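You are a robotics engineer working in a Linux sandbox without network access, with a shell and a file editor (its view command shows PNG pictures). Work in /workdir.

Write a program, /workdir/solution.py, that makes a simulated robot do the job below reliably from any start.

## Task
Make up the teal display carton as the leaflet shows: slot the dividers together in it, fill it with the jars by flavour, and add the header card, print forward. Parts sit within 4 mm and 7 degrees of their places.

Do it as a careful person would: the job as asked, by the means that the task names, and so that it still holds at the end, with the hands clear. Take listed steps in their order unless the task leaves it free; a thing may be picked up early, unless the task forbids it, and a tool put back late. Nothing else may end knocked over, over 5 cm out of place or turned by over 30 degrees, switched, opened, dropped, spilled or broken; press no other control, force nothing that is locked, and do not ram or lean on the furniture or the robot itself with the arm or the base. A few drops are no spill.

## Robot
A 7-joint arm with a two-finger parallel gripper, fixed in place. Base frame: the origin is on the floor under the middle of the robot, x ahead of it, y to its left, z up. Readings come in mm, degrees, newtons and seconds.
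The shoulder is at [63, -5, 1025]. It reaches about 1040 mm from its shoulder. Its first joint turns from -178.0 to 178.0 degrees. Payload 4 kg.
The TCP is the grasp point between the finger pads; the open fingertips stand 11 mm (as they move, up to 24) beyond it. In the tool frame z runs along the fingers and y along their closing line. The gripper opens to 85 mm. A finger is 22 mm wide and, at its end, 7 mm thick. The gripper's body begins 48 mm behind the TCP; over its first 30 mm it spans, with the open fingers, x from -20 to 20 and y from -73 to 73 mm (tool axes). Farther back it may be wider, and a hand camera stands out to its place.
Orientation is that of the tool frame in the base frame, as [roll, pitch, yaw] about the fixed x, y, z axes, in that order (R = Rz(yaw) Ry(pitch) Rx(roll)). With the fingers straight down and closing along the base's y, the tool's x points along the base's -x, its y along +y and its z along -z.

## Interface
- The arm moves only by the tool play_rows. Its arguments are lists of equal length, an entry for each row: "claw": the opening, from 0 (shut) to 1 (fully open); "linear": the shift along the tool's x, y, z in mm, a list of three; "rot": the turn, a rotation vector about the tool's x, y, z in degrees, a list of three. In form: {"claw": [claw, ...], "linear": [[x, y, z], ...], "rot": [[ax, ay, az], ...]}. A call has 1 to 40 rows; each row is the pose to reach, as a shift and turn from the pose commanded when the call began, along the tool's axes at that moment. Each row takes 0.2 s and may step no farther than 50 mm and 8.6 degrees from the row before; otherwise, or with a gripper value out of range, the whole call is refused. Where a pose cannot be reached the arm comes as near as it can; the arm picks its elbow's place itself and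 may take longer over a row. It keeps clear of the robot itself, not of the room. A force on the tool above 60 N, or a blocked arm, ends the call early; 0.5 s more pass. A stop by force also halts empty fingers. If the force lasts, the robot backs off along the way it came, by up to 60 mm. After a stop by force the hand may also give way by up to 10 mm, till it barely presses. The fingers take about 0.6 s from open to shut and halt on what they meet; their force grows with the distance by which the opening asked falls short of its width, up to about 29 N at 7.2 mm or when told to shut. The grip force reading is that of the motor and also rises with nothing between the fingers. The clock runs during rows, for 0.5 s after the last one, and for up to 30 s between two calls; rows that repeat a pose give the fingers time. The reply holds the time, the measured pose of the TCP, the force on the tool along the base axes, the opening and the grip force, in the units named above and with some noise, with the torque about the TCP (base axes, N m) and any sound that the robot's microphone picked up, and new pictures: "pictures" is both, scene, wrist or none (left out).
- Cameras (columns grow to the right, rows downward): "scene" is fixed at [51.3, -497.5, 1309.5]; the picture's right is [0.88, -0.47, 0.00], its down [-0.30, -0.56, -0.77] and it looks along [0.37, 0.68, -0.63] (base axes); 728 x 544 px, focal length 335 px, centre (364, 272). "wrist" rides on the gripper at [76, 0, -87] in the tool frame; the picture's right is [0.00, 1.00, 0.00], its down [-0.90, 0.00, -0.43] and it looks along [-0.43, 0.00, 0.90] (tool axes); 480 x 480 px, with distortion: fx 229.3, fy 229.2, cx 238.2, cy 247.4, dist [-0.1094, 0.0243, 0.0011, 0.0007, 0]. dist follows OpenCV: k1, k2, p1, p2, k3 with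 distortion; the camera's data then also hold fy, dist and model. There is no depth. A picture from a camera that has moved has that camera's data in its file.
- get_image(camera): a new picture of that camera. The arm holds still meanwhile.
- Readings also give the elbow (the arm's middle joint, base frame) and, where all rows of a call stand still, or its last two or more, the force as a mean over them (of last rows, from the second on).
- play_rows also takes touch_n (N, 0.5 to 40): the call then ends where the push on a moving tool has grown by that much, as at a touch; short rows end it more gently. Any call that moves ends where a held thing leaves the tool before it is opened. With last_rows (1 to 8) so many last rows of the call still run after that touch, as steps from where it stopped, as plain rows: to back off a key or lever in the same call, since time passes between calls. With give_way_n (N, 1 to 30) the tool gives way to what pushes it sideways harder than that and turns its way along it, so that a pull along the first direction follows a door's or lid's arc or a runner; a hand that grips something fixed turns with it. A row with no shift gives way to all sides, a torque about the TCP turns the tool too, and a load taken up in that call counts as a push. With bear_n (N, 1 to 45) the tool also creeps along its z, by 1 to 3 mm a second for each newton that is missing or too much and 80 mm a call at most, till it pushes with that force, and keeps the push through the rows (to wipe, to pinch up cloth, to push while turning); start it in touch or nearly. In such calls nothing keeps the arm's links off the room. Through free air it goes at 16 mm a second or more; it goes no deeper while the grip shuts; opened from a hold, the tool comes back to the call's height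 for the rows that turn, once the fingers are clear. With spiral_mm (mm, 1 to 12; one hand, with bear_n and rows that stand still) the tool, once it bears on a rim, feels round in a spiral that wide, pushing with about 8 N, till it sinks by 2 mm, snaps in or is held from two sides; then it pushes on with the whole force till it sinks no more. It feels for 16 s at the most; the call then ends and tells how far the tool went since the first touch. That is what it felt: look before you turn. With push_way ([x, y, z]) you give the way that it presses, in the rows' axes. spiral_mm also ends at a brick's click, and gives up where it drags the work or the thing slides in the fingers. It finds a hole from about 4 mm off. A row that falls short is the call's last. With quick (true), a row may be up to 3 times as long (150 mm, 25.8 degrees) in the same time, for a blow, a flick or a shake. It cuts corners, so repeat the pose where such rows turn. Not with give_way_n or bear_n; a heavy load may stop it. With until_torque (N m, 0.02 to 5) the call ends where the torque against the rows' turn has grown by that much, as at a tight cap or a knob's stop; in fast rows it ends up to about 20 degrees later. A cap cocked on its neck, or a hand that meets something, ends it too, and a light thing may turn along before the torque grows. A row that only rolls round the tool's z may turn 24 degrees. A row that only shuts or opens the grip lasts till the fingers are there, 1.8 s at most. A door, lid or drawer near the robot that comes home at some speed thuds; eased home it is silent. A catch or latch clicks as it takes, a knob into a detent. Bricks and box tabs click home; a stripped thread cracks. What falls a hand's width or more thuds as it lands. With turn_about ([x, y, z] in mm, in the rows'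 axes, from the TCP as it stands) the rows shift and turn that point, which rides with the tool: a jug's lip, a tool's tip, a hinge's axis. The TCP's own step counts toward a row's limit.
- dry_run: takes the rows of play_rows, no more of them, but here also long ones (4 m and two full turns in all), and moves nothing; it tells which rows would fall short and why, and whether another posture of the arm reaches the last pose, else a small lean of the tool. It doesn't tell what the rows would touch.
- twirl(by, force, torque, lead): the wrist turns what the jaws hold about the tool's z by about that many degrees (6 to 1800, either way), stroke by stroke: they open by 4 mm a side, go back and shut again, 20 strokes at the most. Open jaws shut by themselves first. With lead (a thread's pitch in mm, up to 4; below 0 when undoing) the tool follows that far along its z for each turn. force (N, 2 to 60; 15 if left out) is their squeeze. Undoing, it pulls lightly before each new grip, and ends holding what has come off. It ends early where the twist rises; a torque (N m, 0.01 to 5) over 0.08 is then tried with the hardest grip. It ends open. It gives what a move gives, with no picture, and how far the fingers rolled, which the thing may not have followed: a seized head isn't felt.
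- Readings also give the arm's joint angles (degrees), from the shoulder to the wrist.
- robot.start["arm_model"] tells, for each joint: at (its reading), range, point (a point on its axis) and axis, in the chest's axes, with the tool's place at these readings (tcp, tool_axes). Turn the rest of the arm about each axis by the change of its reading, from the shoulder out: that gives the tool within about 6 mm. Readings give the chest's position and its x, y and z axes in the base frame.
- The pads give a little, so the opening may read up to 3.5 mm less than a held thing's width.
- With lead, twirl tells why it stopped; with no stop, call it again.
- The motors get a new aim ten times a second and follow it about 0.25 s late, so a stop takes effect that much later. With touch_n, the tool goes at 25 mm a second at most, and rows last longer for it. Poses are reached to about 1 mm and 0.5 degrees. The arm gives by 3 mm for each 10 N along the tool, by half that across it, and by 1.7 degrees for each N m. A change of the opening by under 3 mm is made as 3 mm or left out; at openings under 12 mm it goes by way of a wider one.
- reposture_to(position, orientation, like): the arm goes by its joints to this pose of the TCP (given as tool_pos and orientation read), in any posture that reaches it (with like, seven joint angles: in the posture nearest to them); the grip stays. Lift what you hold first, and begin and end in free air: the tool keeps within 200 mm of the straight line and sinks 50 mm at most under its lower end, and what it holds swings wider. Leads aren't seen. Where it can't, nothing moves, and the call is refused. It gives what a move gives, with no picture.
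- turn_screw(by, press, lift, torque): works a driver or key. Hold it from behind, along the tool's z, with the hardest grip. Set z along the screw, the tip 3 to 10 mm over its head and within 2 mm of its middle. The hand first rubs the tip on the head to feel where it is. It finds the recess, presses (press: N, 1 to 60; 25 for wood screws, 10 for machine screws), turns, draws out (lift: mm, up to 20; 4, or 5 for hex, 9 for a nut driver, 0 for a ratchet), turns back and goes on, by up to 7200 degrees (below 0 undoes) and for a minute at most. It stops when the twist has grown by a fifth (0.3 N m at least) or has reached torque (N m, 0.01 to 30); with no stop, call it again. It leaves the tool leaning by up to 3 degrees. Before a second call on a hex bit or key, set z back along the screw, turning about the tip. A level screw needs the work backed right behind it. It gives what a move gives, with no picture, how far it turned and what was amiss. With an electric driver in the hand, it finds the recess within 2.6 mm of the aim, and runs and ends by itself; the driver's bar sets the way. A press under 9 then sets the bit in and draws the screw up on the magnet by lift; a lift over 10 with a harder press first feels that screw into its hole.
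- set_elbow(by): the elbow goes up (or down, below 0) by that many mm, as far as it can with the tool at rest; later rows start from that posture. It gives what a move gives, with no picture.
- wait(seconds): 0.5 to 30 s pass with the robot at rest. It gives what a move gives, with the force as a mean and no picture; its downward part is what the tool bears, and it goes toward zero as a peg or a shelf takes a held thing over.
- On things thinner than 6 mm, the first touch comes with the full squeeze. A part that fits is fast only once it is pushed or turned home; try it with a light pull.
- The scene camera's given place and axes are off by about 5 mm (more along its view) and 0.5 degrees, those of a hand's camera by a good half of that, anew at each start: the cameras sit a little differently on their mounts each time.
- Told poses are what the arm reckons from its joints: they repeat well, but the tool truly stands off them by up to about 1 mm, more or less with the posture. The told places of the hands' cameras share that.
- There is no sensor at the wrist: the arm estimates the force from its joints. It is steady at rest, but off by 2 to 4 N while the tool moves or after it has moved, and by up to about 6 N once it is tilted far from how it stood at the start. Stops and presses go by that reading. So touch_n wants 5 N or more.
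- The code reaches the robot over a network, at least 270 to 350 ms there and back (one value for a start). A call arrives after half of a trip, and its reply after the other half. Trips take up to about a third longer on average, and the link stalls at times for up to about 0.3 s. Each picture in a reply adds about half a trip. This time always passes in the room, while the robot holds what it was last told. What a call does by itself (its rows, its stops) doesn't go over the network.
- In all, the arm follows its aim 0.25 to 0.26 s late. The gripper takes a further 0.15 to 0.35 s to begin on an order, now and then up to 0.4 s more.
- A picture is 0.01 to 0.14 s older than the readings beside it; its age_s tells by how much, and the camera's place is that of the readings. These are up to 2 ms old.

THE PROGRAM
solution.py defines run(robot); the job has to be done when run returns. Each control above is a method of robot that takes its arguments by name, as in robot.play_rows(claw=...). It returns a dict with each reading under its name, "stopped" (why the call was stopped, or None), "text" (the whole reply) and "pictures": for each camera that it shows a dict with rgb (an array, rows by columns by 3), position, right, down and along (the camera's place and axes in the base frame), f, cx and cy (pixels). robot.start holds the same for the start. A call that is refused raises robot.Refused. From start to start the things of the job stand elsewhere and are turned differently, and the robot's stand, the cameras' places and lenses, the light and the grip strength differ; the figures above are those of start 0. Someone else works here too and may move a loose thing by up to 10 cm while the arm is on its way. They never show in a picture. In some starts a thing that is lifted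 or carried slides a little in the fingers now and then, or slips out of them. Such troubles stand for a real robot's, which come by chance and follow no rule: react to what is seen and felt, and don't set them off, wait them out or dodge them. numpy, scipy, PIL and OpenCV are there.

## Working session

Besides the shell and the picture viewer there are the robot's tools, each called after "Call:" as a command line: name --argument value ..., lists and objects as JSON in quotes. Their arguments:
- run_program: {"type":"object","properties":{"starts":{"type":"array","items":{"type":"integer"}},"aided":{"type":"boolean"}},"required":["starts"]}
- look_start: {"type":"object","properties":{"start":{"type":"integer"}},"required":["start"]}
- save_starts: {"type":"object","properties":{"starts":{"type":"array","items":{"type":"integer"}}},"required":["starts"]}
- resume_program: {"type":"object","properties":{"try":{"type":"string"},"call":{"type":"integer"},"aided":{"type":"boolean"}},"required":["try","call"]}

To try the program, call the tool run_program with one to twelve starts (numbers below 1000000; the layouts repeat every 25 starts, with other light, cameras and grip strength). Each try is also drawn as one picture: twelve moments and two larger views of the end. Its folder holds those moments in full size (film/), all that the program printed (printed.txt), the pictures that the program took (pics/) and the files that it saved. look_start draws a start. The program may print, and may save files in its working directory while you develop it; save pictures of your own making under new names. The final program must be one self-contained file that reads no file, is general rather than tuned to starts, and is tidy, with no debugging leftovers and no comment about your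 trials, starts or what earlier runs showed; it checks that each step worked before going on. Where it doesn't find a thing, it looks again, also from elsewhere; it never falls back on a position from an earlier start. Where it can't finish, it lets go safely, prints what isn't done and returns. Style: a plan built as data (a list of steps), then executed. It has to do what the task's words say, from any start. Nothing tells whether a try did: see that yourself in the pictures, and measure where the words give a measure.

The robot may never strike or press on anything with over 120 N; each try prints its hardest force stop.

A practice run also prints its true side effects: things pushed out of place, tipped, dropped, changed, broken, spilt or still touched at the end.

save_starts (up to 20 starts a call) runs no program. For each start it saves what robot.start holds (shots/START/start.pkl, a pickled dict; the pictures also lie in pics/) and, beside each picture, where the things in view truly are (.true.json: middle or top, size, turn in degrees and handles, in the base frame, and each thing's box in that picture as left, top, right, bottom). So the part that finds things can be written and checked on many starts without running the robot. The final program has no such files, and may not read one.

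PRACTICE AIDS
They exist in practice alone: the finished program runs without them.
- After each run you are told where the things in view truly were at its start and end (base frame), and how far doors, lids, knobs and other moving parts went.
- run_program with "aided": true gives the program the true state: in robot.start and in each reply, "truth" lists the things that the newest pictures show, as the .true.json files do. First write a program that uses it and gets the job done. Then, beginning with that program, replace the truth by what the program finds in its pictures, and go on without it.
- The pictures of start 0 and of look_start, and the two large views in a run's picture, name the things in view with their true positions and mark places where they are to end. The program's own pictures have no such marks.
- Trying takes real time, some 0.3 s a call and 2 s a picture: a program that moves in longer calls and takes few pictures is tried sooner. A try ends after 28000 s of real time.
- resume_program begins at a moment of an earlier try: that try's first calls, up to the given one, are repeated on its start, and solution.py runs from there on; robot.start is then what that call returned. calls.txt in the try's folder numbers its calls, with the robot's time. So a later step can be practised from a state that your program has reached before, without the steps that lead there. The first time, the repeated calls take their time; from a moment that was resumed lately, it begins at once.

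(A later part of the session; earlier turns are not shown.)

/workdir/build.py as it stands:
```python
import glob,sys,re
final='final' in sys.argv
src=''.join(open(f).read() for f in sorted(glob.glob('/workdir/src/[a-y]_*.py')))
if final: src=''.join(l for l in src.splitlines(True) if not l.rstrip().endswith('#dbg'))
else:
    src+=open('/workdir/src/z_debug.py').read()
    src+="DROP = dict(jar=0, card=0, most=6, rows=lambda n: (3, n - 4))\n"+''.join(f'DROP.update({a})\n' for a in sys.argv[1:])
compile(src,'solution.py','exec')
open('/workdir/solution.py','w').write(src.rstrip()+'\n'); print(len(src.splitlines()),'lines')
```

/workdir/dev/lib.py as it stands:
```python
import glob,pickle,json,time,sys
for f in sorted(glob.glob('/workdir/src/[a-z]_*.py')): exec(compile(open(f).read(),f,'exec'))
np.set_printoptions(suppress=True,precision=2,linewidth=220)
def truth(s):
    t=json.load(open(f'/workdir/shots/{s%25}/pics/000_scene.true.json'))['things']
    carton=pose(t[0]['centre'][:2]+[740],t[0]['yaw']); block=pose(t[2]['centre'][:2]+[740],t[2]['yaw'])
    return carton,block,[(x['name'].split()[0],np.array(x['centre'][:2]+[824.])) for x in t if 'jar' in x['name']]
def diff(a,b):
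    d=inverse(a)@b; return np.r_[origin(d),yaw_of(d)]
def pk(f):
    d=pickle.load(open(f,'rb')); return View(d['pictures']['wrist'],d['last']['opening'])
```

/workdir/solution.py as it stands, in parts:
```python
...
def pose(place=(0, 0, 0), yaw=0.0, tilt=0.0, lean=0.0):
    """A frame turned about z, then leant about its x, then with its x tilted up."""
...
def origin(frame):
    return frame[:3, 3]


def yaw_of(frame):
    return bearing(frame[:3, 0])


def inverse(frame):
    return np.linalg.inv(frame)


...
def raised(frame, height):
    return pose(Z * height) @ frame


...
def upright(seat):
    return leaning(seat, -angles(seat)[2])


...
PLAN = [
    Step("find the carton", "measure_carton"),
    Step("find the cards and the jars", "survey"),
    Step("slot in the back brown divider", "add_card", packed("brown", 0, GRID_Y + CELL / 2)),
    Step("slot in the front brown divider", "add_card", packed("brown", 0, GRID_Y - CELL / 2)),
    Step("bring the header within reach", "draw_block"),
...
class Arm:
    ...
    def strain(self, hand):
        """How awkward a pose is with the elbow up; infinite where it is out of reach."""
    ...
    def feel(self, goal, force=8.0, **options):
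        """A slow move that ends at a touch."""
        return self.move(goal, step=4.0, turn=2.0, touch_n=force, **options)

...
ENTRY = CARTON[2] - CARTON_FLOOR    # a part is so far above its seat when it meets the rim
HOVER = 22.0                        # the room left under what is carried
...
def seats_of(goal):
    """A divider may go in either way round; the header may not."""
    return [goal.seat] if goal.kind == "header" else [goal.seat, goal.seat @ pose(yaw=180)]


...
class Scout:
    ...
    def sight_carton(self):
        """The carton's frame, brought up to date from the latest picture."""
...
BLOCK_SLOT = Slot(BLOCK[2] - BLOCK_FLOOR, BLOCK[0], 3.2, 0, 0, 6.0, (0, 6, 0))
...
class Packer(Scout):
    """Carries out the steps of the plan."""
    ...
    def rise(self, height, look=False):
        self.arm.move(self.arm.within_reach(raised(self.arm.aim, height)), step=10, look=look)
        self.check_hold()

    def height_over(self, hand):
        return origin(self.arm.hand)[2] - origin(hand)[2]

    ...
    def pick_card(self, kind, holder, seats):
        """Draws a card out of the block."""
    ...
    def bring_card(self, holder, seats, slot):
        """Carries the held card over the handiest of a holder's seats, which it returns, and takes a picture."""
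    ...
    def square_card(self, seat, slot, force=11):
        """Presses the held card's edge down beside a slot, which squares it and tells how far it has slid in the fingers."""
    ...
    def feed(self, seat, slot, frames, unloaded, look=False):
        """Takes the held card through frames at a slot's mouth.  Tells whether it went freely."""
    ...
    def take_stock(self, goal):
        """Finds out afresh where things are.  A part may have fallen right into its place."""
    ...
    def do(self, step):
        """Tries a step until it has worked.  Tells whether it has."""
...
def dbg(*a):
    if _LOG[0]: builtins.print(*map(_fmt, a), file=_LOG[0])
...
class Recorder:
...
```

```bash
cd /workdir; cat dev/exp2.py; cat dev/w2.py; cat dev/w1.py; cat dev/log.sh; cat dev/t3.py; ls; ls runs 2>/dev/null | tail -5
```

```text
@dataclass
class Slot2(Slot):
    top: float = 2.5
    low: float = -3.5
    count: int = 65
    side: int = 1
    def frame(self, along, first, second):
        f = Slot.frame(self, along, first, second)
        return f if self.side > 0 else pose(yaw=180) @ f @ pose(yaw=180)
    def sinking(self):
        return list(zip(self.sway * np.sin(np.arange(self.count) * np.pi / 4), np.linspace(self.top, self.low, self.count)))

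VARS = {'old': dict(sway=2.4, lead=1), 'small': dict(sway=1.7, lead=0.7, top=2.2, low=-1.8),
        'lead0': dict(sway=2.4, lead=0.2, top=2.2, low=-1.8), 'near': dict(sway=1.7, lead=0.7, top=2.2, low=-1.8, side=-1)}

def run(robot):
    robot = Recorder(robot)
    robot.save = lambda *a: None
    p = Packer(robot); arm, bench = p.arm, p.bench
    p.do(PLAN[0]); p.do(PLAN[1])
    for k in range(3):
        try:
            p.pick_card('brown', bench.carton, seats_of(PLAN[2].part)); break
        except Setback: p.take_stock(None)
    bad = False
    for k in range(40):
        name = list(VARS)[k % len(VARS)]; goal = PLAN[2 + k // len(VARS) % 2].part
        slot = replace(Slot2(ENTRY, 174, 2.4, 1, 3, 3.3, (0, -4.5, 0)), **VARS[name])
        try:
            if bad:
                seat = p.bring_card(bench.block, [upright(p.taken.seat)], BLOCK_SLOT); p.square_card(bench.block @ seat, BLOCK_SLOT, force=17)
            bad = True
            local = p.bring_card(bench.carton, seats_of(goal), slot); locate = lambda: p.sight_carton() @ local
            unloaded = arm.push
            p.square_card(locate(), slot); seat = locate(); fc = slot.first_corner()
            near = (arm.hand[:3, 0] @ seat[:3, 0]) * slot.side < 0
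            ok = p.feed(seat, slot, fc[:-6], unloaded, look=True); f1 = arm.push - unloaded
            walk = inverse(seat) @ locate(); res = 'JAM1'; along = f2 = 0
            if ok:
                p.feed(seat, slot, fc[-6:], unloaded, look=True); seat = locate()
                along = slot.side * origin(inverse(seat) @ arm.aim @ p.held.seat)[0] + 0.6; res = 'POP'
                if along < 3:
                    ok = p.feed(seat, slot, slot.second_corner(along), unloaded); f2 = arm.push - unloaded; res = 'JAM2'
                    if ok:
                        arm.feel(raised(seat @ inverse(p.held.seat), -3.5), force=10)
                        res = 'ok' if -1.6 < p.height_over(seat @ inverse(p.held.seat)) < 3 else 'JAM3'
            dbg('TRIAL', name, res, 'near' if near else 'far', slot.side * origin(walk)[0], origin(walk)[1], yaw_of(walk), f1, along, f2)
            p.rise(slot.depth + HOVER - p.height_over(seat @ inverse(p.held.seat)))
            bad = res != 'ok'
        except Setback as e:
            dbg('TRIAL', name, 'ERR', e)
            if not p.held: return
            if not isinstance(e, Jam): p.take_stock(None)
import sys,glob,collections,numpy as np
D=collections.defaultdict(list)
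for d in sorted(sum((glob.glob(f'/workdir/runs/{a}*') for a in sys.argv[1:]),[])):
    for l in open(d+'/log.txt'):
        if l.startswith('TRIAL'):
            w=l.split(); D[w[1]].append(w)
            if w[2]!='ok': print(d[-8:],l[6:].strip())
for k,v in D.items():
    a=np.array([list(map(float,w[4:])) for w in v if w[2]=='ok'])
    print(k,dict(collections.Counter(w[2] for w in v)),dict(collections.Counter(w[3] for w in v)),a.mean(0).round(1),a.std(0).round(1),a.min(0).round(1))
from lib import *
import re,glob
def load(run):
    out=[]; f=open(f'/workdir/runs/{run}/replies.pkl','rb')
    while True:
        try: out.append(pickle.load(f))
        except Exception: return out
def H(r):
    h=pose(r['tool_pos']); h[:3,:3]=Rotation.from_euler('xyz',r['orientation'],degrees=True).as_matrix(); return h@TURN_OVER
def P(s):
    v=list(map(float,re.split('[ |]',s))); return pose(v[:3],*v[3:])
for d in sorted(sum((glob.glob(f'/workdir/runs/{a}*') for a in sys.argv[1:]),[])):
    run=d.split('/')[-1]
    try: L=open(d+'/log.txt').read().splitlines()
    except: continue
    R=load(run); n=0; held=None; feds=[]; carts=[]
    for l in L:
        m=re.match(r'  #(\d+)',l)
        if m: n=int(m[1])
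        if l.startswith('HELD'):
            held=inverse(H(R[n][2]))@P(re.search('<(.*)>',l)[1])@pose(-25*Z) if 'brown' in l else None; feds=[]; carts=[]
        if l.startswith('sight_carton'): carts.append(P(re.search('<(.*?)>',l)[1]))
        if l.startswith('fed'): feds.append((n,float(l.split()[1])))
        if l.startswith('slot_in short') and held is not None and carts and feds:
            short=float(l.split()[-1])
            if len(feds)==2:
                k=feds[0][0]; a=H(R[k][2])@held; base=pose(origin(a),yaw_of(a))
                rel=[origin(inverse(base)@H(R[j][2])@held)[0] for j in range(k+1,feds[1][0]+1)]
                mv=(origin(carts[-1])-origin(carts[-2]))@base[:3,:3]
                print(run,'JAM' if short>3 else 'ok ',[f for _,f in feds],np.round(rel,2),'carton moved',mv[:2].round(1),round(yaw_of(carts[-1])-yaw_of(carts[-2]),2))
            else: print(run,'JAM1',feds)
#!/bin/bash
# usage: log.sh run [from-pattern] [lines]
awk '/^      miss/{sub(/^      miss/," m"); printf "%s", $0; next}{printf "\n%s", $0}' /workdir/runs/$1/log.txt | sed -E 's/ divider strip| trial jar//; s/: the force on the tool changed by as much as was ask[a-z]*//; '"${Q:-s/ q \[[^]]*\]//}"'' | cut -c1-${W:-230} | sed -n "/${2:-=====}/,\$p" | head -${3:-400}
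from lib import *
class Fake:
    def __init__(s,n): s.start=pickle.load(open(f'../shots/{n}/start.pkl','rb'))
    def get_image(s,camera): return s.start
def show(g): 
    return 'NONE' if g.hand is None else f'[{g.cost:.1f} u{g.hand[0,3]:.0f} y{angles(g.hand)[0]:.0f} t{angles(g.hand)[1]:.0f} s{g.seat[1,3]:.0f}]'
for s in (map(int,sys.argv[1:]) if sys.argv[1:] else range(25)):
    arm=Arm(Fake(s)); C,B,J=truth(s); t=time.time()
    b=Bench(C,B,jars=[Part(n,pose(p-Z*84)) for n,p in J]); o=[]
    def route(a,goal,held):
        arm.aim=a
        try: r=plan_route(arm,goal,np.vstack([hand_points(3),outline(held)]),b,30); return ''
        except Setback: return '!ROUTE'
    for st in PLAN:
        if st.action=='add_card':
            c=[c for c in b.stock if c.kind==st.part.kind][0]; g=card_placing(arm,b.carton,seats_of(st.part),card_grips(arm,b,c),b.solids(c)); b.stock.remove(c)
            if g.cost>6 or c.kind=='header': o.append(c.kind[0]+show(g))
            if g.hand is not None: o.append(route(raised(b.block@c.seat@g.hand,30),raised(b.carton@g.seat@g.hand,ENTRY+HOVER),Part(c.kind,inverse(g.hand))))
            b.contents.append(st.part)
        if st.action=='set_header_aside':
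            c=b.stock[-1]; g=card_placing(arm,b.block,SPARE_SLOTS,card_grips(arm,b,c),b.solids(c)); o.append('aside'+show(g)); b.stock.remove(c)
            if g.hand is not None: o.append(route(raised(b.block@c.seat@g.hand,30),raised(b.block@g.seat@g.hand,16+HOVER),Part(c.kind,inverse(g.hand)))); c.seat=g.seat
            b.stock.append(c)
        if st.action=='draw_block':
            d=block_draw(arm,b); o.append(str(d)); b.block=block_path(b.block,*d)[-1]
        if st.action=='draw_carton':
            d=carton_draw(arm,b); o.append(f'pull{np.linalg.norm(d):.0f}'); b.carton=pose(d)@b.carton
        if st.action=='add_jar':
            g,j=min(((jar_grip(arm,b,j,st.part,70),j) for j in b.jars if j.kind==st.part.kind),key=lambda x:x[0].cost)
            b.jars.remove(j); b.contents.append(st.part)
            if g.cost>7: o.append(f'j{g.cost:.0f}/{angles(g.hand)[1]:.0f}')
    print(s,' '.join(x for x in o if x),f'{time.time()-t:.0f}s',flush=True)
build.py
dev
pics
runs
shots
solution.py
src
src_v1
src_v2
src_v3
start0
020_start124
021_start110
021_start121
022_start110
022_start121
```

```bash
cd /workdir/runs; for d in *; do if [ -f $d/log.txt ] && ! grep -q INJECT $d/log.txt; then grep -B3 "slipped" $d/log.txt | grep -E "^  #|slipped" | grep -B1 slipped | sed -E 's/ q \[[^]]*\]//; s/F \[[^]]*\]//' | cut -c1-150 | sed "s/^/$d /" | grep -v -- '--$'; fi; done | head -90; ls | wc -l
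```

```text
012_start5   #139 play_ 9 P t435 [661.5 283.8 923.2]  op 0.00  
012_start5 PRINT Could not put the guava jar in the middle row: the guava part has slipped out of the fingers
013_start0   #111 play_ 14 P t414 [655.7 -23.2 878]  op 0.00 stopped in row 7: the held thing left the tool; the commanded pose is  
013_start0 PRINT Could not put the orange jar in the middle row: the orange jar has slipped out of the fingers
013_start1   #102 play_ 23 P t388 [577.7 92.4 922.9]  op 16.80 stopped in row 5: the held thing left the tool; the commanded pose is  
013_start1 PRINT Could not put the guava jar in the back row: the guava jar has slipped out of the fingers
013_start5   #18 play_ 36 P t65 [639.8 343.9 856.3]  op 0.00  
013_start5 PRINT Could not slot in the back brown divider: the brown card has slipped out of the fingers
014_start11   #137 play_ 15 P t497 [518.3 -188.3 917.5]  op 5.30 stopped in row 10: the held thing left the tool; the commanded pose is 
014_start11 PRINT Could not put the lemon jar in the front row: the lemon jar has slipped out of the fingers
014_start2   #123 play_ 28 P t447 [334.1 -158.1 922.3]  op 23.10 stopped in row 5: the held thing left the tool; the commanded pose is  
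014_start2 PRINT Could not put the guava jar in the middle row: the guava jar has slipped out of the fingers
014_start5   #101 play_ 16 P t376 [639.2 174.3 896.5]  op 0.00 stopped in row 5: the held thing left the tool; the commanded pose is  
014_start5 PRINT Could not put the lemon jar in the back row: the lemon jar has slipped out of the fingers
017_start17 PRINT Could not put the lemon jar in the back row: the lemon jar has slipped out of the fingers
017_start18   #110 play_ 22 P t441 [636.5 45.3 925.1]  op 38.40 stopped in row 5: the held thing left the tool; the commanded pose is  
017_start18 PRINT Could not put the guava jar in the back row: the guava jar has slipped out of the fingers
017_start18 PRINT Could not put the orange jar in the middle row: the orange jar has slipped out of the fingers
017_start20   #146 play_ 16 P t563 [432.2 -194.6 917.6]  op 31.90 stopped in row 4: the held thing left the tool; the commanded pose is  
017_start20 PRINT Could not put the lemon jar in the front row: the lemon jar has slipped out of the fingers
017_start20   #153 play_ 16 P t588 [432.1 -195.1 923.9]  op 32.80 stopped in row 5: the held thing left the tool; the commanded pose is  
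017_start20 PRINT Could not put the lemon jar in the front row: the lemon jar has slipped out of the fingers
017_start22   #90 play_ 21 P t356 [665.8 189.7 923.3]  op 15.60 stopped in row 5: the held thing left the tool; the commanded pose is  
017_start22 PRINT Could not put the orange jar in the back row: the orange jar has slipped out of the fingers
018_start101 PRINT Could not slot in the back brown divider: the brown card has slipped out of the fingers
018_start101   #100 play_ 20 P t423 [765.1 32.4 842.4]  op 0.00 stopped in row 1: the held thing left the tool; the commanded pose is  
018_start101 PRINT Could not slot in the front brown divider: the brown card has slipped out of the fingers
019_start109 PRINT Could not slot in the back brown divider: the brown card has slipped out of the fingers
019_start111   #118 play_ 16 P t461 [543.6 -15.9 925]  op 17.70 stopped in row 8: the held thing left the tool; the commanded pose is  
019_start111 PRINT Could not put the lemon jar in the middle row: the lemon jar has slipped out of the fingers
019_start111 PRINT Could not put the orange jar in the front row: the orange jar has slipped out of the fingers
019_start111   #166 play_ 18  t661 [415.1 -297.8 879.2]  op 34.70 stopped in row 16: the held thing left the tool; the commanded pose is 
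019_start111 PRINT Could not put the orange jar in the front row: the lemon jar has slipped out of the fingers
020_start107   #247 play_ 40 T t1224 [729.7 -44.2 858.9]  op 0.00 stopped in row 33: the held thing left the tool; the commanded pose is 
020_start107 TRIAL near ERR the brown card has slipped out of the fingers
85
```

```bash
cd /workdir/runs; for d in 013_start5 018_start101 019_start109; do echo == $d; grep -n -B8 -A3 "card has slipped" $d/log.txt | grep -v "miss" | sed -E 's/ q \[[^]]*\]//; s/F \[[^]]*\]//' | cut -c1-170; done | head -90; for d in *; do if [ -f $d/log.txt ] && ! grep -q -E "INJECT|TRIAL" $d/log.txt; then echo -n "$d:$(grep -c '^grasp .* card' $d/log.txt)/$(grep -c '^grasp .* jar' $d/log.txt) "; fi; done
```

```text
== 013_start5
57-      TRUE brown divider strip (412.0, 460.0, 771.0) -39.00 0
58-      TRUE white divider strip (464.0, 524.0, 771.0) -39.00 0
59-      TRUE brown divider strip (438.0, 492.0, 771.0) -39.00 0
60-      TRUE white divider strip (490.0, 555.0, 771.0) -39.00 0
61-      TRUE header card (515.0, 586.0, 821.0) -39.00 1
63-  #18 play_ 36 P t65 [639.8 343.9 856.3]  op 0.00  
65:PRINT Could not slot in the back brown divider: the brown card has slipped out of the fingers
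66-  #19 play_ 15 P t69 [475.8 240.8 1089.6]  op 0.00  
68-find_carton <622.8 326.7 739.5|-43.6 -0.0 0.0> 0.94
== 018_start101
61-  #18 play_ 2  t63 [749.4 71.8 792.5]  op 3.20  
62-      TRUE brown divider strip (759.0, 32.0, 771.0) -166.00 0
64-grasp brown card 3.20
65-  #19 play_ 5  t65 [749 71.8 824.8]  op 0.00 stopped in row 5: the held thing left the tool; the commanded pose is  
66-      TRUE brown divider strip (748.0, 72.0, 771.0) -166.00 0
67-      TRUE white divider strip (769.0, -8.0, 771.0) -166.00 0
69:PRINT Could not slot in the back brown divider: the brown card has slipped out of the fingers
70-  #20 play_ 16 P t69 [459.6 -140.6 1089.9]  op 0.00  
72-fit_carton [0.24 0.22 -0 0.07] [129] [167]
--
417-      TRUE brown divider strip (758.0, 31.0, 771.0) -167.00 0
419-grasp brown card 2.90
420-  #99 play_ 5  t421 [764.5 32.6 824.2]  op 4.80  
421-      TRUE brown divider strip (759.0, 32.0, 771.0) -167.00 0
423-  #100 play_ 20 P t423 [765.1 32.4 842.4]  op 0.00 stopped in row 1: the held thing left the tool; the commanded pose is  
425:PRINT Could not slot in the front brown divider: the brown card has slipped out of the fingers
426-  #101 play_ 15 P t427 [462.2 -136.2 1089.5]  op 0.00  
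428-fit_carton [0.33 -0.79 -0 0] [139] [165]
== 019_start109
98-fed -0.30
99-fit_carton [0.06 -0.22 0 -0.21] [69] [104]
100-fit_carton [-3.26 -0.2 0 -0.17] [102] [106]
101-sight_carton <616.1 -149.8 739.7|-138.6 -0.0 0.0> moved <-3.3 -0.2 0.0|-0.2 -0.0 0.0> 0.96
102-  #26 play_ 40 T t97 [633.3 -167.9 838.7]  op 0.00 stopped in row 4: the held thing left the tool; the commanded pose is  
103-      TRUE display carton (617.0, -149.0, 767.0) -139.00 0
104-      TRUE brown divider strip (633.0, -167.0, 769.0) -139.00 0
106:PRINT Could not slot in the back brown divider: the brown card has slipped out of the fingers
107-  #27 play_ 7  t99 [632.7 -167.4 1069.7]  op 0.00  
109-  #28 repos 0  t102 [443.1 -112.5 1090]  op 0.00  
007_start15:0/0 009_start15:1/0 010_start1:0/0 010_start15:1/0 010_start5:4/0 011_start1:1/0 011_start15:1/0 012_start1:1/0 012_start12:7/9 012_start15:1/0 012_start5:6/9 013_start0:5/5 013_start1:5/3 013_start15:3/0 013_start3:6/11 013_start4:0/0 013_start5:2/0 014_start10:0/0 014_start11:6/10 014_start13:0/0 014_start14:6/9 014_start15:6/9 014_start2:6/10 014_start4:6/9 014_start5:7/12 014_start6:7/9 014_start7:7/9 014_start8:6/11 014_start9:6/9 015_start11:2/0 015_start15:2/0 015_start5:2/0 015_start6:2/0 015_start9:2/0 016_start11:2/0 016_start15:2/0 016_start6:2/0 016_start9:2/0 017_start15:6/9 017_start16:6/9 017_start17:5/2 017_start18:5/5 017_start19:6/9 017_start20:6/11 017_start21:0/0 017_start22:6/10 017_start23:6/9 017_start24:0/0 017_start6:7/9 017_start8:6/11 018_start101:7/0 019_start106:7/9 019_start107:1/0 019_start108:6/11 019_start109:6/9 019_start110:6/9 019_start111:6/13 019_start112:7/9 019_start113:6/9 019_start121:1/0 019_start124:1/0 019_start17:6/9 019_start18:6/9 
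```

```bash
cd /workdir/dev; python3 w2.py 020; ls ../runs | grep -E "^02"; cat exp3.py | head -50; cat lib.py
```

```text
start107 small JAM1 near -0.48 -1.00 0.30 3.40 0 0
start107 near JAM1 far -0.43 -0.47 0.01 4.10 0 0
start107 lead0 JAM1 near -1.87 -1.69 0.56 3.80 0 0
start107 old JAM1 near -0.38 -1.08 0.09 4.40 0 0
start107 near ERR the brown card has slipped out of the fingers
start110 old POP near -3.83 2.14 -0.98 0.50 5.36 0
start110 small JAM2 near -0.56 0.17 0.03 0.40 -0.80 4.00
start110 old POP near -4.41 0.84 -0.82 -0.20 5.19 0
start110 small JAM3 near -0.30 0.77 -0.43 2.20 -0.10 -0.50
start110 lead0 ERR the hand did not get where it should
start121 old JAM1 near -0.17 0.81 -0.35 6.20 0 0
start121 old JAM1 near -0.60 -2.08 0.51 5.20 0 0
start124 old JAM1 near -0.24 2.25 -0.43 6.10 0 0
start124 small JAM2 near -0.48 0.03 0.09 0.50 0.17 5.10
start124 old JAM1 near -0.58 2.30 -0.62 6.30 0 0
start124 lead0 JAM2 near -1.68 0.13 0.25 -0.30 0.56 6.50
start124 lead0 JAM1 near -0.56 2.09 -0.46 5.70 0 0
start124 near JAM1 far 0.54 1.05 0.60 5.40 0 0
start124 old JAM1 near -0.09 1.18 -0.37 5.10 0 0
start124 lead0 JAM1 near -1.02 1.51 -0.23 6.50 0 0
start124 lead0 JAM2 near -2.71 -0.45 0.16 1.60 0.23 5.60
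start124 near JAM1 far -0.38 1.99 0.57 6.00 0 0
start124 old POP near -4.26 -1.37 0.50 0.80 5.63 0
start124 lead0 JAM1 near -0.30 1.30 -0.22 6.00 0 0
old {'ok': 21, 'JAM1': 6, 'POP': 3} {'near': 30} [-2.3 -0.3  0.1 -0.2  0.  -0. ] [0.6 0.4 0.2 1.1 0.5 0.9] [-3.5 -1.1 -0.3 -3.2 -0.7 -1.6]
small {'JAM1': 1, 'ok': 26, 'JAM2': 2, 'JAM3': 1} {'near': 30} [-0.9 -0.2  0.1  0.1 -0.5  0.4] [0.5 0.3 0.1 0.8 0.4 0.8] [-2.  -0.9 -0.2 -1.2 -1.3 -1.3]
lead0 {'ok': 23, 'JAM1': 4, 'ERR': 1, 'JAM2': 2} {'near': 29, 'the': 1} [-1.8 -0.3  0.  -0.1 -0.3  0.1] [0.6 0.3 0.1 0.9 0.5 0.9] [-2.9 -0.7 -0.2 -1.5 -1.  -1. ]
near {'ok': 25, 'JAM1': 3, 'ERR': 1} {'far': 28, 'the': 1} [-0.8  0.2  0.1  0.4  0.6  0.2] [0.5 0.5 0.1 0.8 0.4 0.8] [-1.6 -0.6 -0.2 -0.9 -0.4 -1. ]
020_start107
020_start110
020_start121
020_start124
021_start110
021_start121
022_start110
022_start121

def run(robot):
    robot = Recorder(robot)
    robot.save = lambda *a: None
    p = Packer(robot); arm, bench = p.arm, p.bench
    p.do(PLAN[0]); p.do(PLAN[1])
    p.pick_card('brown', bench.carton, seats_of(PLAN[2].part))
    Slot.sinking = lambda s: list(zip(1.6 * np.sin(np.arange(65) * np.pi / 4), np.linspace(2.2, -1.8, 65)))
    for k, cant in enumerate((-5, 6, -7, 8, -4, -5, 7)):
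        goal = PLAN[2].part; slot = SLOTS['brown']
        try:
            seat = p.bring_card(bench.block, [upright(p.taken.seat)], BLOCK_SLOT); p.square_card(bench.block @ seat, BLOCK_SLOT, force=17)
            local = p.bring_card(bench.carton, seats_of(goal), slot); locate = lambda: p.sight_carton() @ local
            unloaded = arm.push
            p.square_card(locate(), slot); seat = locate()
            if p.feed(seat, slot, slot.first_corner(), unloaded, look=True):
                seat = locate(); along = origin(inverse(seat) @ arm.aim @ p.held.seat)[0] + 0.6
                if along < 3 and p.feed(seat, slot, slot.second_corner(along), unloaded):
                    hand = seat @ pose(tilt=cant) @ inverse(p.held.seat)
                    arm.feel(raised(hand, 38))
                    res = []
                    for force in (10, 10, 10):
                        arm.feel(raised(hand, -3.5 - force / 4), force=force); res.append(p.height_over(hand))
                        if res[-1] < 3: break
                        if True:
                            at = raised(arm.aim, -2) @ p.held.seat
                            arm.play([at @ pose(tilt=t) @ inverse(p.held.seat) for t in 6 * np.sin(np.arange(17) * np.pi / 8)])
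                    dbg('TRIAL', cant, k >= 4, np.array(res))
            h = p.height_over(seat @ inverse(p.held.seat))
            p.rise(slot.depth + HOVER - h, look=True)
            locate()
        except Setback as e:
            dbg('TRIAL ERR', e)
            if not isinstance(e, Jam): return
import glob,pickle,json,time,sys
for f in sorted(glob.glob('/workdir/src/[a-z]_*.py')): exec(compile(open(f).read(),f,'exec'))
np.set_printoptions(suppress=True,precision=2,linewidth=220)
def truth(s):
    t=json.load(open(f'/workdir/shots/{s%25}/pics/000_scene.true.json'))['things']
    carton=pose(t[0]['centre'][:2]+[740],t[0]['yaw']); block=pose(t[2]['centre'][:2]+[740],t[2]['yaw'])
    return carton,block,[(x['name'].split()[0],np.array(x['centre'][:2]+[824.])) for x in t if 'jar' in x['name']]
def diff(a,b):
    d=inverse(a)@b; return np.r_[origin(d),yaw_of(d)]
def pk(f):
    d=pickle.load(open(f,'rb')); return View(d['pictures']['wrist'],d['last']['opening'])
```

```bash
cd /workdir/dev; cat > exp4.py <<'EOF'

@dataclass
class Slot2(Slot):
    top: float = 2.2
    low: float = -1.8
    count: int = 65
    lean: float = 0
    deep: float = -6
    def frame(self, along, first, second, lean=None):
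        (across, height), (yaw, cant) = np.add(first, second) / 2, np.degrees(np.subtract(second, first) / self.span)
        return pose((along, across, height), yaw, cant, self.lean if lean is None else lean)
    def sinking(self):
        if self.count == 65:
            return list(zip(self.sway * np.sin(np.arange(self.count) * np.pi / 4), np.linspace(self.top, self.low, self.count)))
        a = self.sway * (np.sign(self.lean) or 1)
        return [(a, 3), (a, 2), (a, 1), (a, self.top), (a, self.top)] + list(zip(np.linspace(a, -a, self.count), np.linspace(self.top, self.low, self.count))) + [(-a, self.low), (-a, -3.5)]
    def first_corner(self):
        return ([self.frame(self.lead, (y, z), (y, z + 11)) for y, z in self.sinking()]
                + [self.frame(along, (0, self.deep), (0, 5)) for along in np.linspace(self.lead, -self.push, 7)])
    def second_corner(self, along):
        return ([self.frame(along, (0, self.deep), corner) for corner in self.sinking()]
                + [self.frame(along + 0.2 * self.push, (0, z), (0, z), self.lean * k) for z, k in ((-5, 0.8), (-6, 0.6), (-7, 0.4), (-8, 0.2), (-9, 0))])

VARS = {'small': dict(sway=1.7, lead=0.7), 'lean10': dict(sway=2.2, lead=1.2, top=-0.3, low=-1.8, count=12, lean=10, deep=-5),
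        'sweep0': dict(sway=2.2, lead=1.2, top=-0.3, low=-1.8, count=12, lean=0)}

def run(robot):
    robot = Recorder(robot)
    robot.save = lambda *a: None
    p = Packer(robot); arm, bench = p.arm, p.bench
    p.do(PLAN[0]); p.do(PLAN[1])
    for k in range(3):
        try:
            p.pick_card('brown', bench.carton, seats_of(PLAN[2].part)); break
        except Setback: p.take_stock(None)
    bad = False
    for k, (err, row, name) in enumerate(itertools.product((0, 0.7, -0.7, 0), (2, 3), VARS)):
        goal = PLAN[row].part
        slot = replace(Slot2(ENTRY, 174, 2.4, 1, 3, 3.3, (0, -4.5, 0)), **VARS[name])
        try:
            if bad:
                seat = p.bring_card(bench.block, [upright(p.taken.seat)], BLOCK_SLOT); p.square_card(bench.block @ seat, BLOCK_SLOT, force=17)
            bad = True
            local = p.bring_card(bench.carton, seats_of(goal), slot); locate = lambda: p.sight_carton() @ local
            unloaded = arm.push
            p.square_card(locate(), slot); seat = locate() @ pose(Y * err)
            slot.lean = min((slot.lean, -slot.lean), key=lambda l: arm.strain(raised(seat, ENTRY) @ pose(lean=l) @ inverse(p.held.seat)))
            fc = slot.first_corner()
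            ok = p.feed(seat, slot, fc[:-6], unloaded, look=True); f1 = arm.push - unloaded
            walk = inverse(seat) @ locate() @ pose(Y * err); res = 'JAM1'; along = f2 = 0
            if ok:
                p.feed(seat, slot, fc[-6:], unloaded, look=True); seat = locate() @ pose(Y * err)
                along = origin(inverse(seat) @ arm.aim @ p.held.seat)[0] + 0.6; res = 'POP'
                if along < 3:
                    ok = p.feed(seat, slot, slot.second_corner(along), unloaded); f2 = arm.push - unloaded; res = 'JAM2'
                    if ok:
                        arm.feel(raised(seat @ inverse(p.held.seat), 30), force=6)
                        res = 'ok' if p.height_over(seat @ inverse(p.held.seat)) < 31 and arm.push - unloaded < 3.3 else 'JAM3'
            dbg('TRIAL', name, res, f'{err}/{slot.lean}', origin(walk)[0], origin(walk)[1], yaw_of(walk), f1, along, f2)
            p.rise(slot.depth + HOVER - p.height_over(seat @ inverse(p.held.seat)))
            bad = res != 'ok'
        except Setback as e:
            dbg('TRIAL', name, 'ERR', e)
            if not p.held: return
            if not isinstance(e, Jam): p.take_stock(None)
EOF
cd ..; python3 build.py; cat dev/exp4.py >> solution.py; (cd dev; timeout 560 python3 t3.py > t3.out 2>&1 &)
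```

```text
1834 lines
```

Call:
run_program --starts '[107,110,121,124]' --aided true

```text
start 107: the program ran to its end; ended at 576 s after 127 calls; force stops 0; side effects: none; picture: runs/023_start107/film.png
truly, at the start (base frame, mm): display carton middle [716.0, -69.0, 767.0], turned 179.0 degrees; brown divider strip middle [619.0, 152.0, 771.0], turned -91.0 degrees; white divider strip middle [701.0, 151.0, 771.0], turned -91.0 degrees; brown divider strip middle [660.0, 152.0, 771.0], turned -91.0 degrees; white divider strip middle [742.0, 151.0, 771.0], turned -91.0 degrees; header card middle [781.0, 150.0, 821.0], turned -91.0 degrees; orange trial jar middle [592.0, 331.0, 782.0], turned 126.0 degrees; orange trial jar middle [505.0, -43.0, 782.0], turned 93.0 degrees; orange trial jar middle [630.0, -210.0, 782.0], turned 15.0 degrees; lemon trial jar middle [507.0, 45.0, 782.0], turned -23.0 degrees; lemon trial jar middle [527.0, -241.0, 782.0], turned 102.0 degrees; lemon trial jar middle [760.0, -222.0, 782.0], turned 10.0 degrees; guava trial jar middle [549.0, 161.0, 782.0], turned 13.0 degrees; guava trial jar middle [452.0, -116.0, 782.0], turned 105.0 degrees; guava trial jar middle [443.0, -208.0, 782.0], turned 176.0 degrees; slotted block middle [704.0, 151.0, 751.0], turned -91.0 degrees
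truly, at the end (base frame, mm): display carton middle [733.0, -66.0, 767.0], turned 179.0 degrees; brown divider strip middle [711.0, -90.0, 775.0], turned -170.0 degrees; white divider strip middle [701.0, 151.0, 771.0], turned -91.0 degrees; brown divider strip middle [660.0, 152.0, 771.0], turned -91.0 degrees; white divider strip middle [742.0, 151.0, 771.0], turned -91.0 degrees; header card middle [780.0, 150.0, 821.0], turned -91.0 degrees; orange trial jar middle [592.0, 331.0, 782.0], turned 126.0 degrees; orange trial jar middle [505.0, -43.0, 782.0], turned 93.0 degrees; orange trial jar middle [630.0, -210.0, 782.0], turned 15.0 degrees; lemon trial jar middle [507.0, 45.0, 782.0], turned -23.0 degrees; lemon trial jar middle [527.0, -241.0, 782.0], turned 102.0 degrees; lemon trial jar middle [760.0, -222.0, 782.0], turned 10.0 degrees; guava trial jar middle [549.0, 161.0, 782.0], turned 13.0 degrees; guava trial jar middle [452.0, -116.0, 782.0], turned 105.0 degrees; guava trial jar middle [443.0, -208.0, 782.0], turned 176.0 degrees; drink mix display leaflet middle [961.0, -68.0, 873.0], turned -86.0 degrees

start 110: the program ran to its end; ended at 978 s after 232 calls; force stops 0; side effects: dm long0 is still touched; picture: runs/023_start110/film.png
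truly, at the start (base frame, mm): display carton middle [604.0, -209.0, 767.0], turned 142.0 degrees; brown divider strip middle [764.0, 81.0, 771.0], turned -160.0 degrees; white divider strip middle [791.0, 3.0, 771.0], turned -160.0 degrees; brown divider strip middle [777.0, 42.0, 771.0], turned -160.0 degrees; white divider strip middle [805.0, -35.0, 771.0], turned -160.0 degrees; header card middle [818.0, -72.0, 821.0], turned -160.0 degrees; orange trial jar middle [619.0, 161.0, 782.0], turned -122.0 degrees; orange trial jar middle [483.0, -50.0, 782.0], turned 53.0 degrees; orange trial jar middle [475.0, -348.0, 782.0], turned 113.0 degrees; lemon trial jar middle [517.0, 14.0, 782.0], turned -42.0 degrees; lemon trial jar middle [403.0, -242.0, 782.0], turned 179.0 degrees; lemon trial jar middle [579.0, -393.0, 782.0], turned 137.0 degrees; guava trial jar middle [575.0, 84.0, 782.0], turned -36.0 degrees; guava trial jar middle [409.0, -114.0, 782.0], turned -52.0 degrees; guava trial jar middle [323.0, -130.0, 782.0], turned 139.0 degrees
truly, at the end (base frame, mm): display carton middle [645.0, -229.0, 807.0], turned 137.0 degrees; brown divider strip middle [666.0, -205.0, 842.0], turned 137.0 degrees; white divider strip middle [792.0, 3.0, 771.0], turned -160.0 degrees; brown divider strip middle [778.0, 41.0, 771.0], turned -160.0 degrees; white divider strip middle [805.0, -36.0, 771.0], turned -160.0 degrees; header card middle [818.0, -71.0, 821.0], turned -160.0 degrees; orange trial jar middle [619.0, 161.0, 782.0], turned -122.0 degrees; orange trial jar middle [483.0, -50.0, 782.0], turned 53.0 degrees; orange trial jar middle [475.0, -348.0, 782.0], turned 113.0 degrees; lemon trial jar middle [517.0, 14.0, 782.0], turned -42.0 degrees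; lemon trial jar middle [403.0, -242.0, 782.0], turned 179.0 degrees; lemon trial jar middle [579.0, -393.0, 782.0], turned 137.0 degrees; guava trial jar middle [575.0, 84.0, 782.0], turned -36.0 degrees; guava trial jar middle [409.0, -114.0, 782.0], turned -52.0 degrees; guava trial jar middle [323.0, -130.0, 782.0], turned 139.0 degrees; drink mix display leaflet middle [875.0, -309.0, 873.0], turned -130.0 degrees

start 121: the program ran to its end; ended at 1063 s after 243 calls; force stops 0; side effects: dm long0 is still touched; picture: runs/023_start121/film.png
truly, at the start (base frame, mm): display carton middle [585.0, -176.0, 767.0], turned -138.0 degrees; brown divider strip middle [703.0, 105.0, 771.0], turned -149.0 degrees; white divider strip middle [744.0, 34.0, 771.0], turned -149.0 degrees; brown divider strip middle [724.0, 69.0, 771.0], turned -149.0 degrees; white divider strip middle [765.0, -1.0, 771.0], turned -149.0 degrees; header card middle [785.0, -35.0, 821.0], turned -149.0 degrees; orange trial jar middle [633.0, 175.0, 782.0], turned -57.0 degrees; orange trial jar middle [466.0, -27.0, 782.0], turned -159.0 degrees; orange trial jar middle [442.0, -281.0, 782.0], turned 102.0 degrees; lemon trial jar middle [543.0, 23.0, 782.0], turned -41.0 degrees; lemon trial jar middle [389.0, -187.0, 782.0], turned -68.0 degrees; lemon trial jar middle [503.0, -351.0, 782.0], turned 103.0 degrees; guava trial jar middle [509.0, 110.0, 782.0], turned 159.0 degrees; guava trial jar middle [423.0, -99.0, 782.0], turned -111.0 degrees; guava trial jar middle [280.0, -183.0, 782.0], turned 54.0 degrees
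truly, at the end (base frame, mm): display carton middle [606.0, -140.0, 767.0], turned -142.0 degrees; brown divider strip middle [586.0, -115.0, 837.0], turned -142.0 degrees; white divider strip middle [746.0, 34.0, 771.0], turned -150.0 degrees; brown divider strip middle [726.0, 70.0, 771.0], turned -150.0 degrees; white divider strip middle [767.0, -1.0, 771.0], turned -150.0 degrees; header card middle [785.0, -33.0, 821.0], turned -150.0 degrees; orange trial jar middle [633.0, 175.0, 782.0], turned -57.0 degrees; orange trial jar middle [466.0, -27.0, 782.0], turned -159.0 degrees; orange trial jar middle [442.0, -281.0, 782.0], turned 102.0 degrees; lemon trial jar middle [543.0, 23.0, 782.0], turned -41.0 degrees; lemon trial jar middle [389.0, -187.0, 782.0], turned -68.0 degrees; lemon trial jar middle [503.0, -351.0, 782.0], turned 103.0 degrees; guava trial jar middle [509.0, 110.0, 782.0], turned 159.0 degrees; guava trial jar middle [423.0, -99.0, 782.0], turned -111.0 degrees; guava trial jar middle [280.0, -183.0, 782.0], turned 54.0 degrees; slotted block middle [748.0, 32.0, 751.0], turned -150.0 degrees

start 124: the program ran to its end; ended at 821 s after 189 calls; force stops 0; side effects: dm long0 is still touched; picture: runs/023_start124/film.png
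truly, at the start (base frame, mm): display carton middle [560.0, -170.0, 767.0], turned -48.0 degrees; brown divider strip middle [711.0, 53.0, 771.0], turned -157.0 degrees; white divider strip middle [743.0, -22.0, 771.0], turned -157.0 degrees; brown divider strip middle [727.0, 15.0, 771.0], turned -157.0 degrees; white divider strip middle [760.0, -60.0, 771.0], turned -157.0 degrees; header card middle [775.0, -96.0, 821.0], turned -157.0 degrees; orange trial jar middle [679.0, 144.0, 782.0], turned -10.0 degrees; orange trial jar middle [442.0, -81.0, 782.0], turned -49.0 degrees; orange trial jar middle [421.0, -352.0, 782.0], turned -17.0 degrees; lemon trial jar middle [489.0, -20.0, 782.0], turned 164.0 degrees; lemon trial jar middle [408.0, -247.0, 782.0], turned 39.0 degrees; lemon trial jar middle [513.0, -418.0, 782.0], turned -54.0 degrees; guava trial jar middle [584.0, 83.0, 782.0], turned -11.0 degrees; guava trial jar middle [382.0, -139.0, 782.0], turned -56.0 degrees; guava trial jar middle [325.0, -207.0, 782.0], turned -24.0 degrees
truly, at the end (base frame, mm): display carton middle [592.0, -198.0, 767.0], turned -45.0 degrees; brown divider strip middle [442.0, -141.0, 1075.0], turned 160.0 degrees; white divider strip middle [744.0, -22.0, 771.0], turned -157.0 degrees; brown divider strip middle [728.0, 16.0, 771.0], turned -157.0 degrees; white divider strip middle [760.0, -60.0, 771.0], turned -157.0 degrees; header card middle [775.0, -95.0, 821.0], turned -157.0 degrees; orange trial jar middle [679.0, 144.0, 782.0], turned -10.0 degrees; orange trial jar middle [442.0, -81.0, 782.0], turned -49.0 degrees; orange trial jar middle [421.0, -352.0, 782.0], turned -17.0 degrees; lemon trial jar middle [489.0, -20.0, 782.0], turned 164.0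 degrees; lemon trial jar middle [408.0, -247.0, 782.0], turned 39.0 degrees; lemon trial jar middle [513.0, -418.0, 782.0], turned -54.0 degrees; guava trial jar middle [584.0, 83.0, 782.0], turned -11.0 degrees; guava trial jar middle [382.0, -139.0, 782.0], turned -56.0 degrees; guava trial jar middle [325.0, -207.0, 782.0], turned -24.0 degrees
```

```bash
cd /workdir/dev; python3 w2.py 023; cat t3.out
```

```text
start107 sweep0 JAM1 0/0 -0.50 -0.97 0.42 3.60 0 0
start107 lean10 JAM1 0/10 -0.63 -0.71 -0.04 5.10 0 0
start107 sweep0 JAM1 0/0 -0.82 -0.46 0.24 4.60 0 0
start107 lean10 JAM1 0.7/10 -0.63 -2.00 0.53 4.50 0 0
start107 sweep0 JAM1 0.7/0 -1.01 -1.45 0.55 4.80 0 0
start107 small JAM3 0.7/0 -1.47 0.71 -0.22 -0.20 -0.09 3.20
start107 lean10 JAM2 0.7/10 -1.31 -0.87 -0.41 2.80 2.41 -0.10
start107 sweep0 JAM1 0.7/0 -1.22 -2.09 0.00 3.50 0 0
start107 small ERR the brown card has slipped out of the fingers
start110 sweep0 JAM3 0/0 -1.30 -1.45 0.76 1.40 -0.47 1.60
start110 sweep0 JAM1 0.7/0 -0.33 -1.93 0.29 3.50 0 0
start110 small JAM3 -0.7/0 -1.55 0.07 -0.05 0.60 -0.63 3.20
start110 sweep0 JAM3 0/0 -0.49 -1.37 0.63 1.00 -0.98 2.00
start121 sweep0 JAM2 0/0 -0.32 -0.90 0.22 1.60 -1.33 9.20
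start121 small JAM2 0.7/0 -2.29 0.28 -0.07 1.50 0.04 7.50
start121 lean10 JAM2 0.7/10 -1.24 0.27 -0.09 0.20 1.71 7.20
start121 sweep0 JAM1 0.7/0 -0.08 -0.56 0.01 0.30 0 0
start121 sweep0 JAM2 0.7/0 -0.46 -0.07 0.07 -1.50 -1.70 7.10
start121 small POP -0.7/0 -2.20 -0.01 0.12 1.60 4.03 0
start121 lean10 ERR the brown card sits askew in the fingers
start121 sweep0 JAM2 -0.7/0 -1.37 -0.61 0.47 0.80 -0.67 6.90
start121 small POP -0.7/0 -1.99 0.21 -0.25 -1.20 4.05 0
start121 lean10 JAM2 -0.7/10 -1.73 -1.04 -0.00 0.00 1.65 9.00
start121 sweep0 JAM2 -0.7/0 0.09 -0.52 0.29 -1.10 -2.50 5.70
start121 lean10 JAM2 0/10 -0.61 -0.90 0.33 -0.30 1.18 7.60
start121 sweep0 JAM2 0/0 -0.39 -1.16 0.41 -0.90 -1.91 6.50
start121 small POP 0/0 -2.43 0.47 -0.75 -0.40 3.27 0
start121 lean10 JAM2 0/10 -1.28 -0.61 -0.03 0.70 1.50 7.30
start121 sweep0 JAM2 0/0 -0.17 -0.15 0.20 0.00 -2.14 6.30
start124 sweep0 JAM1 0/0 -0.33 -1.84 0.45 5.00 0 0
start124 small JAM2 0/0 -0.84 -0.22 0.05 -0.10 -0.22 4.60
start124 lean10 JAM2 0/-10 -1.21 -0.14 0.40 1.70 2.88 5.00
start124 sweep0 JAM1 0/0 -1.24 -0.82 0.35 5.70 0 0
start124 sweep0 JAM1 0.7/0 0.54 -1.49 0.24 4.10 0 0
start124 sweep0 JAM2 0.7/0 0.22 0.22 -0.14 -0.40 -0.27 5.20
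start124 sweep0 JAM1 -0.7/0 -1.22 -1.19 0.30 5.40 0 0
start124 small JAM2 -0.7/0 -1.28 -0.43 0.41 0.60 -0.28 5.10
start124 lean10 JAM2 -0.7/-10 -2.63 0.71 0.64 0.40 2.13 5.60
start124 sweep0 POP -0.7/0 -2.92 0.06 0.94 0.20 5.04 0
start124 small ERR the place for the brown card is out of reach
start124 lean10 ERR the place for the brown card is out of reach
start124 sweep0 ERR the place for the brown card is out of reach
start124 small ERR the place for the brown card is out of reach
start124 lean10 ERR the place for the brown card is out of reach
start124 sweep0 ERR the place for the brown card is out of reach
small {'ok': 18, 'JAM3': 2, 'ERR': 3, 'JAM2': 3, 'POP': 3} {'0/0': 12, '0.7/0': 8, 'the': 3, '-0.7/0': 6} [-1.1 -0.   0.   0.3 -0.6  0.1] [0.6 0.5 0.2 0.7 0.4 0.8] [-2.5 -1.  -0.3 -1.2 -1.6 -1.3]
lean10 {'ok': 16, 'JAM1': 2, 'JAM2': 7, 'ERR': 3} {'0/10': 6, '0.7/10': 4, '0/-10': 6, '0.7/-10': 4, '-0.7/-10': 4, 'the': 3, '-0.7/10': 1} [-0.2  0.1 -0.1  0.2  0.7 -0.3] [0.7 0.4 0.2 1.  1.4 0.9] [-2.4 -0.7 -0.5 -1.6 -1.4 -2.6]
sweep0 {'JAM1': 10, 'JAM3': 2, 'ok': 6, 'JAM2': 7, 'POP': 1, 'ERR': 2} {'0/0': 12, '0.7/0': 8, '-0.7/0': 6, 'the': 2} [-0.6 -0.9  0.3  1.  -1.1  0.5] [0.2 0.5 0.1 0.8 0.5 0.7] [-1.  -1.7  0.2 -0.1 -1.9 -0.7]
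0 (0, 0) aside[5.6 u8 y180 t42 s-41] w[8.0 u53 y180 t14 s-4] pull0 h[0.6 u3 y180 t14 s86] 4s
1 (0, 0) aside[0.3 u3 y180 t14 s-82] pull0 h[0.5 u3 y180 t14 s86] 3s
2 (0, 0) aside[1.0 u4 y180 t21 s-82] pull0 h[0.4 u1 y180 t7 s86] 4s
3 (0, 0) aside[3.4 u1 y-0 t-7 s-82] pull60 h[1.7 u-4 y180 t-21 s86] 5s
4 (0, 0) aside[6.5 u8 y180 t42 s-41] w[7.4 u53 y180 t14 s-4] pull0 h[0.4 u3 y180 t14 s86] 5s
5 (38, -21) aside[1.8 u4 y180 t21 s-41] pull100 h[0.9 u0 y180 t-0 s86] 5s
6 (38, -21) aside[1.9 u6 y180 t28 s-41] pull0 h[1.0 u0 y180 t-0 s86] 6s
7 (14, -14) aside[2.1 u6 y180 t28 s-41] pull0 h[0.2 u1 y180 t7 s86] 5s
8 (0, 0) aside[4.2 u8 y180 t42 s-41] pull100 h[1.6 u1 y180 t7 s86] 7s
9 (0, 0) aside[5.9 u8 y180 t42 s-41] pull0 h[0.3 u1 y180 t7 s86] 6s
10 (0, 0) aside[0.7 u4 y180 t21 s-82] pull0 h[0.3 u3 y180 t14 s86] 4s
11 (0, 0) aside[2.4 u7 y180 t35 s-41] pull0 h[0.6 u3 y180 t14 s86] 4s
12 (38, -21) aside[1.6 u6 y180 t28 s-41] pull0 h[3.8 u1 y-0 t-7 s86] 5s
13 (0, 0) aside[0.7 u4 y180 t21 s-82] pull0 h[1.6 u6 y180 t28 s86] 3s
14 (0, 0) aside[1.4 u6 y180 t28 s-82] pull0 h[5.8 u0 y180 t-0 s86] 4s
15 (0, 0) aside[1.0 u4 y180 t21 s-82] pull0 h[0.3 u0 y180 t-0 s86] 4s
16 (0, 0) aside[0.3 u3 y180 t14 s-82] pull0 h[0.6 u3 y180 t14 s86] 4s
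17 (0, 0) aside[0.7 u4 y180 t21 s-82] pull0 h[0.2 u1 y180 t7 s86] 4s
18 (0, 0) aside[1.4 u6 y180 t28 s-82] pull0 h[1.0 u4 y180 t21 s86] 3s
19 (0, 0) aside[5.5 u8 y180 t42 s-41] pull0 h[3.5 u6 y180 t28 s86] 4s
20 (0, 0) aside[1.0 u4 y180 t21 s-82] pull0 h[0.4 u3 y180 t14 s86] 4s
21 (0, 0) aside[0.4 u3 y180 t14 s-82] pull0 h[0.1 u0 y180 t-0 s86] 4s
22 (0, 0) aside[0.8 u4 y180 t21 s-82] pull0 h[0.1 u0 y180 t-0 s86] 4s
23 (0, 0) aside[1.4 u6 y180 t28 s-82] pull0 h[0.2 u1 y180 t7 s86] 4s
24 (0, 0) aside[0.3 u3 y180 t14 s-82] pull0 h[2.9 u0 y180 t-0 s86] 4s
```

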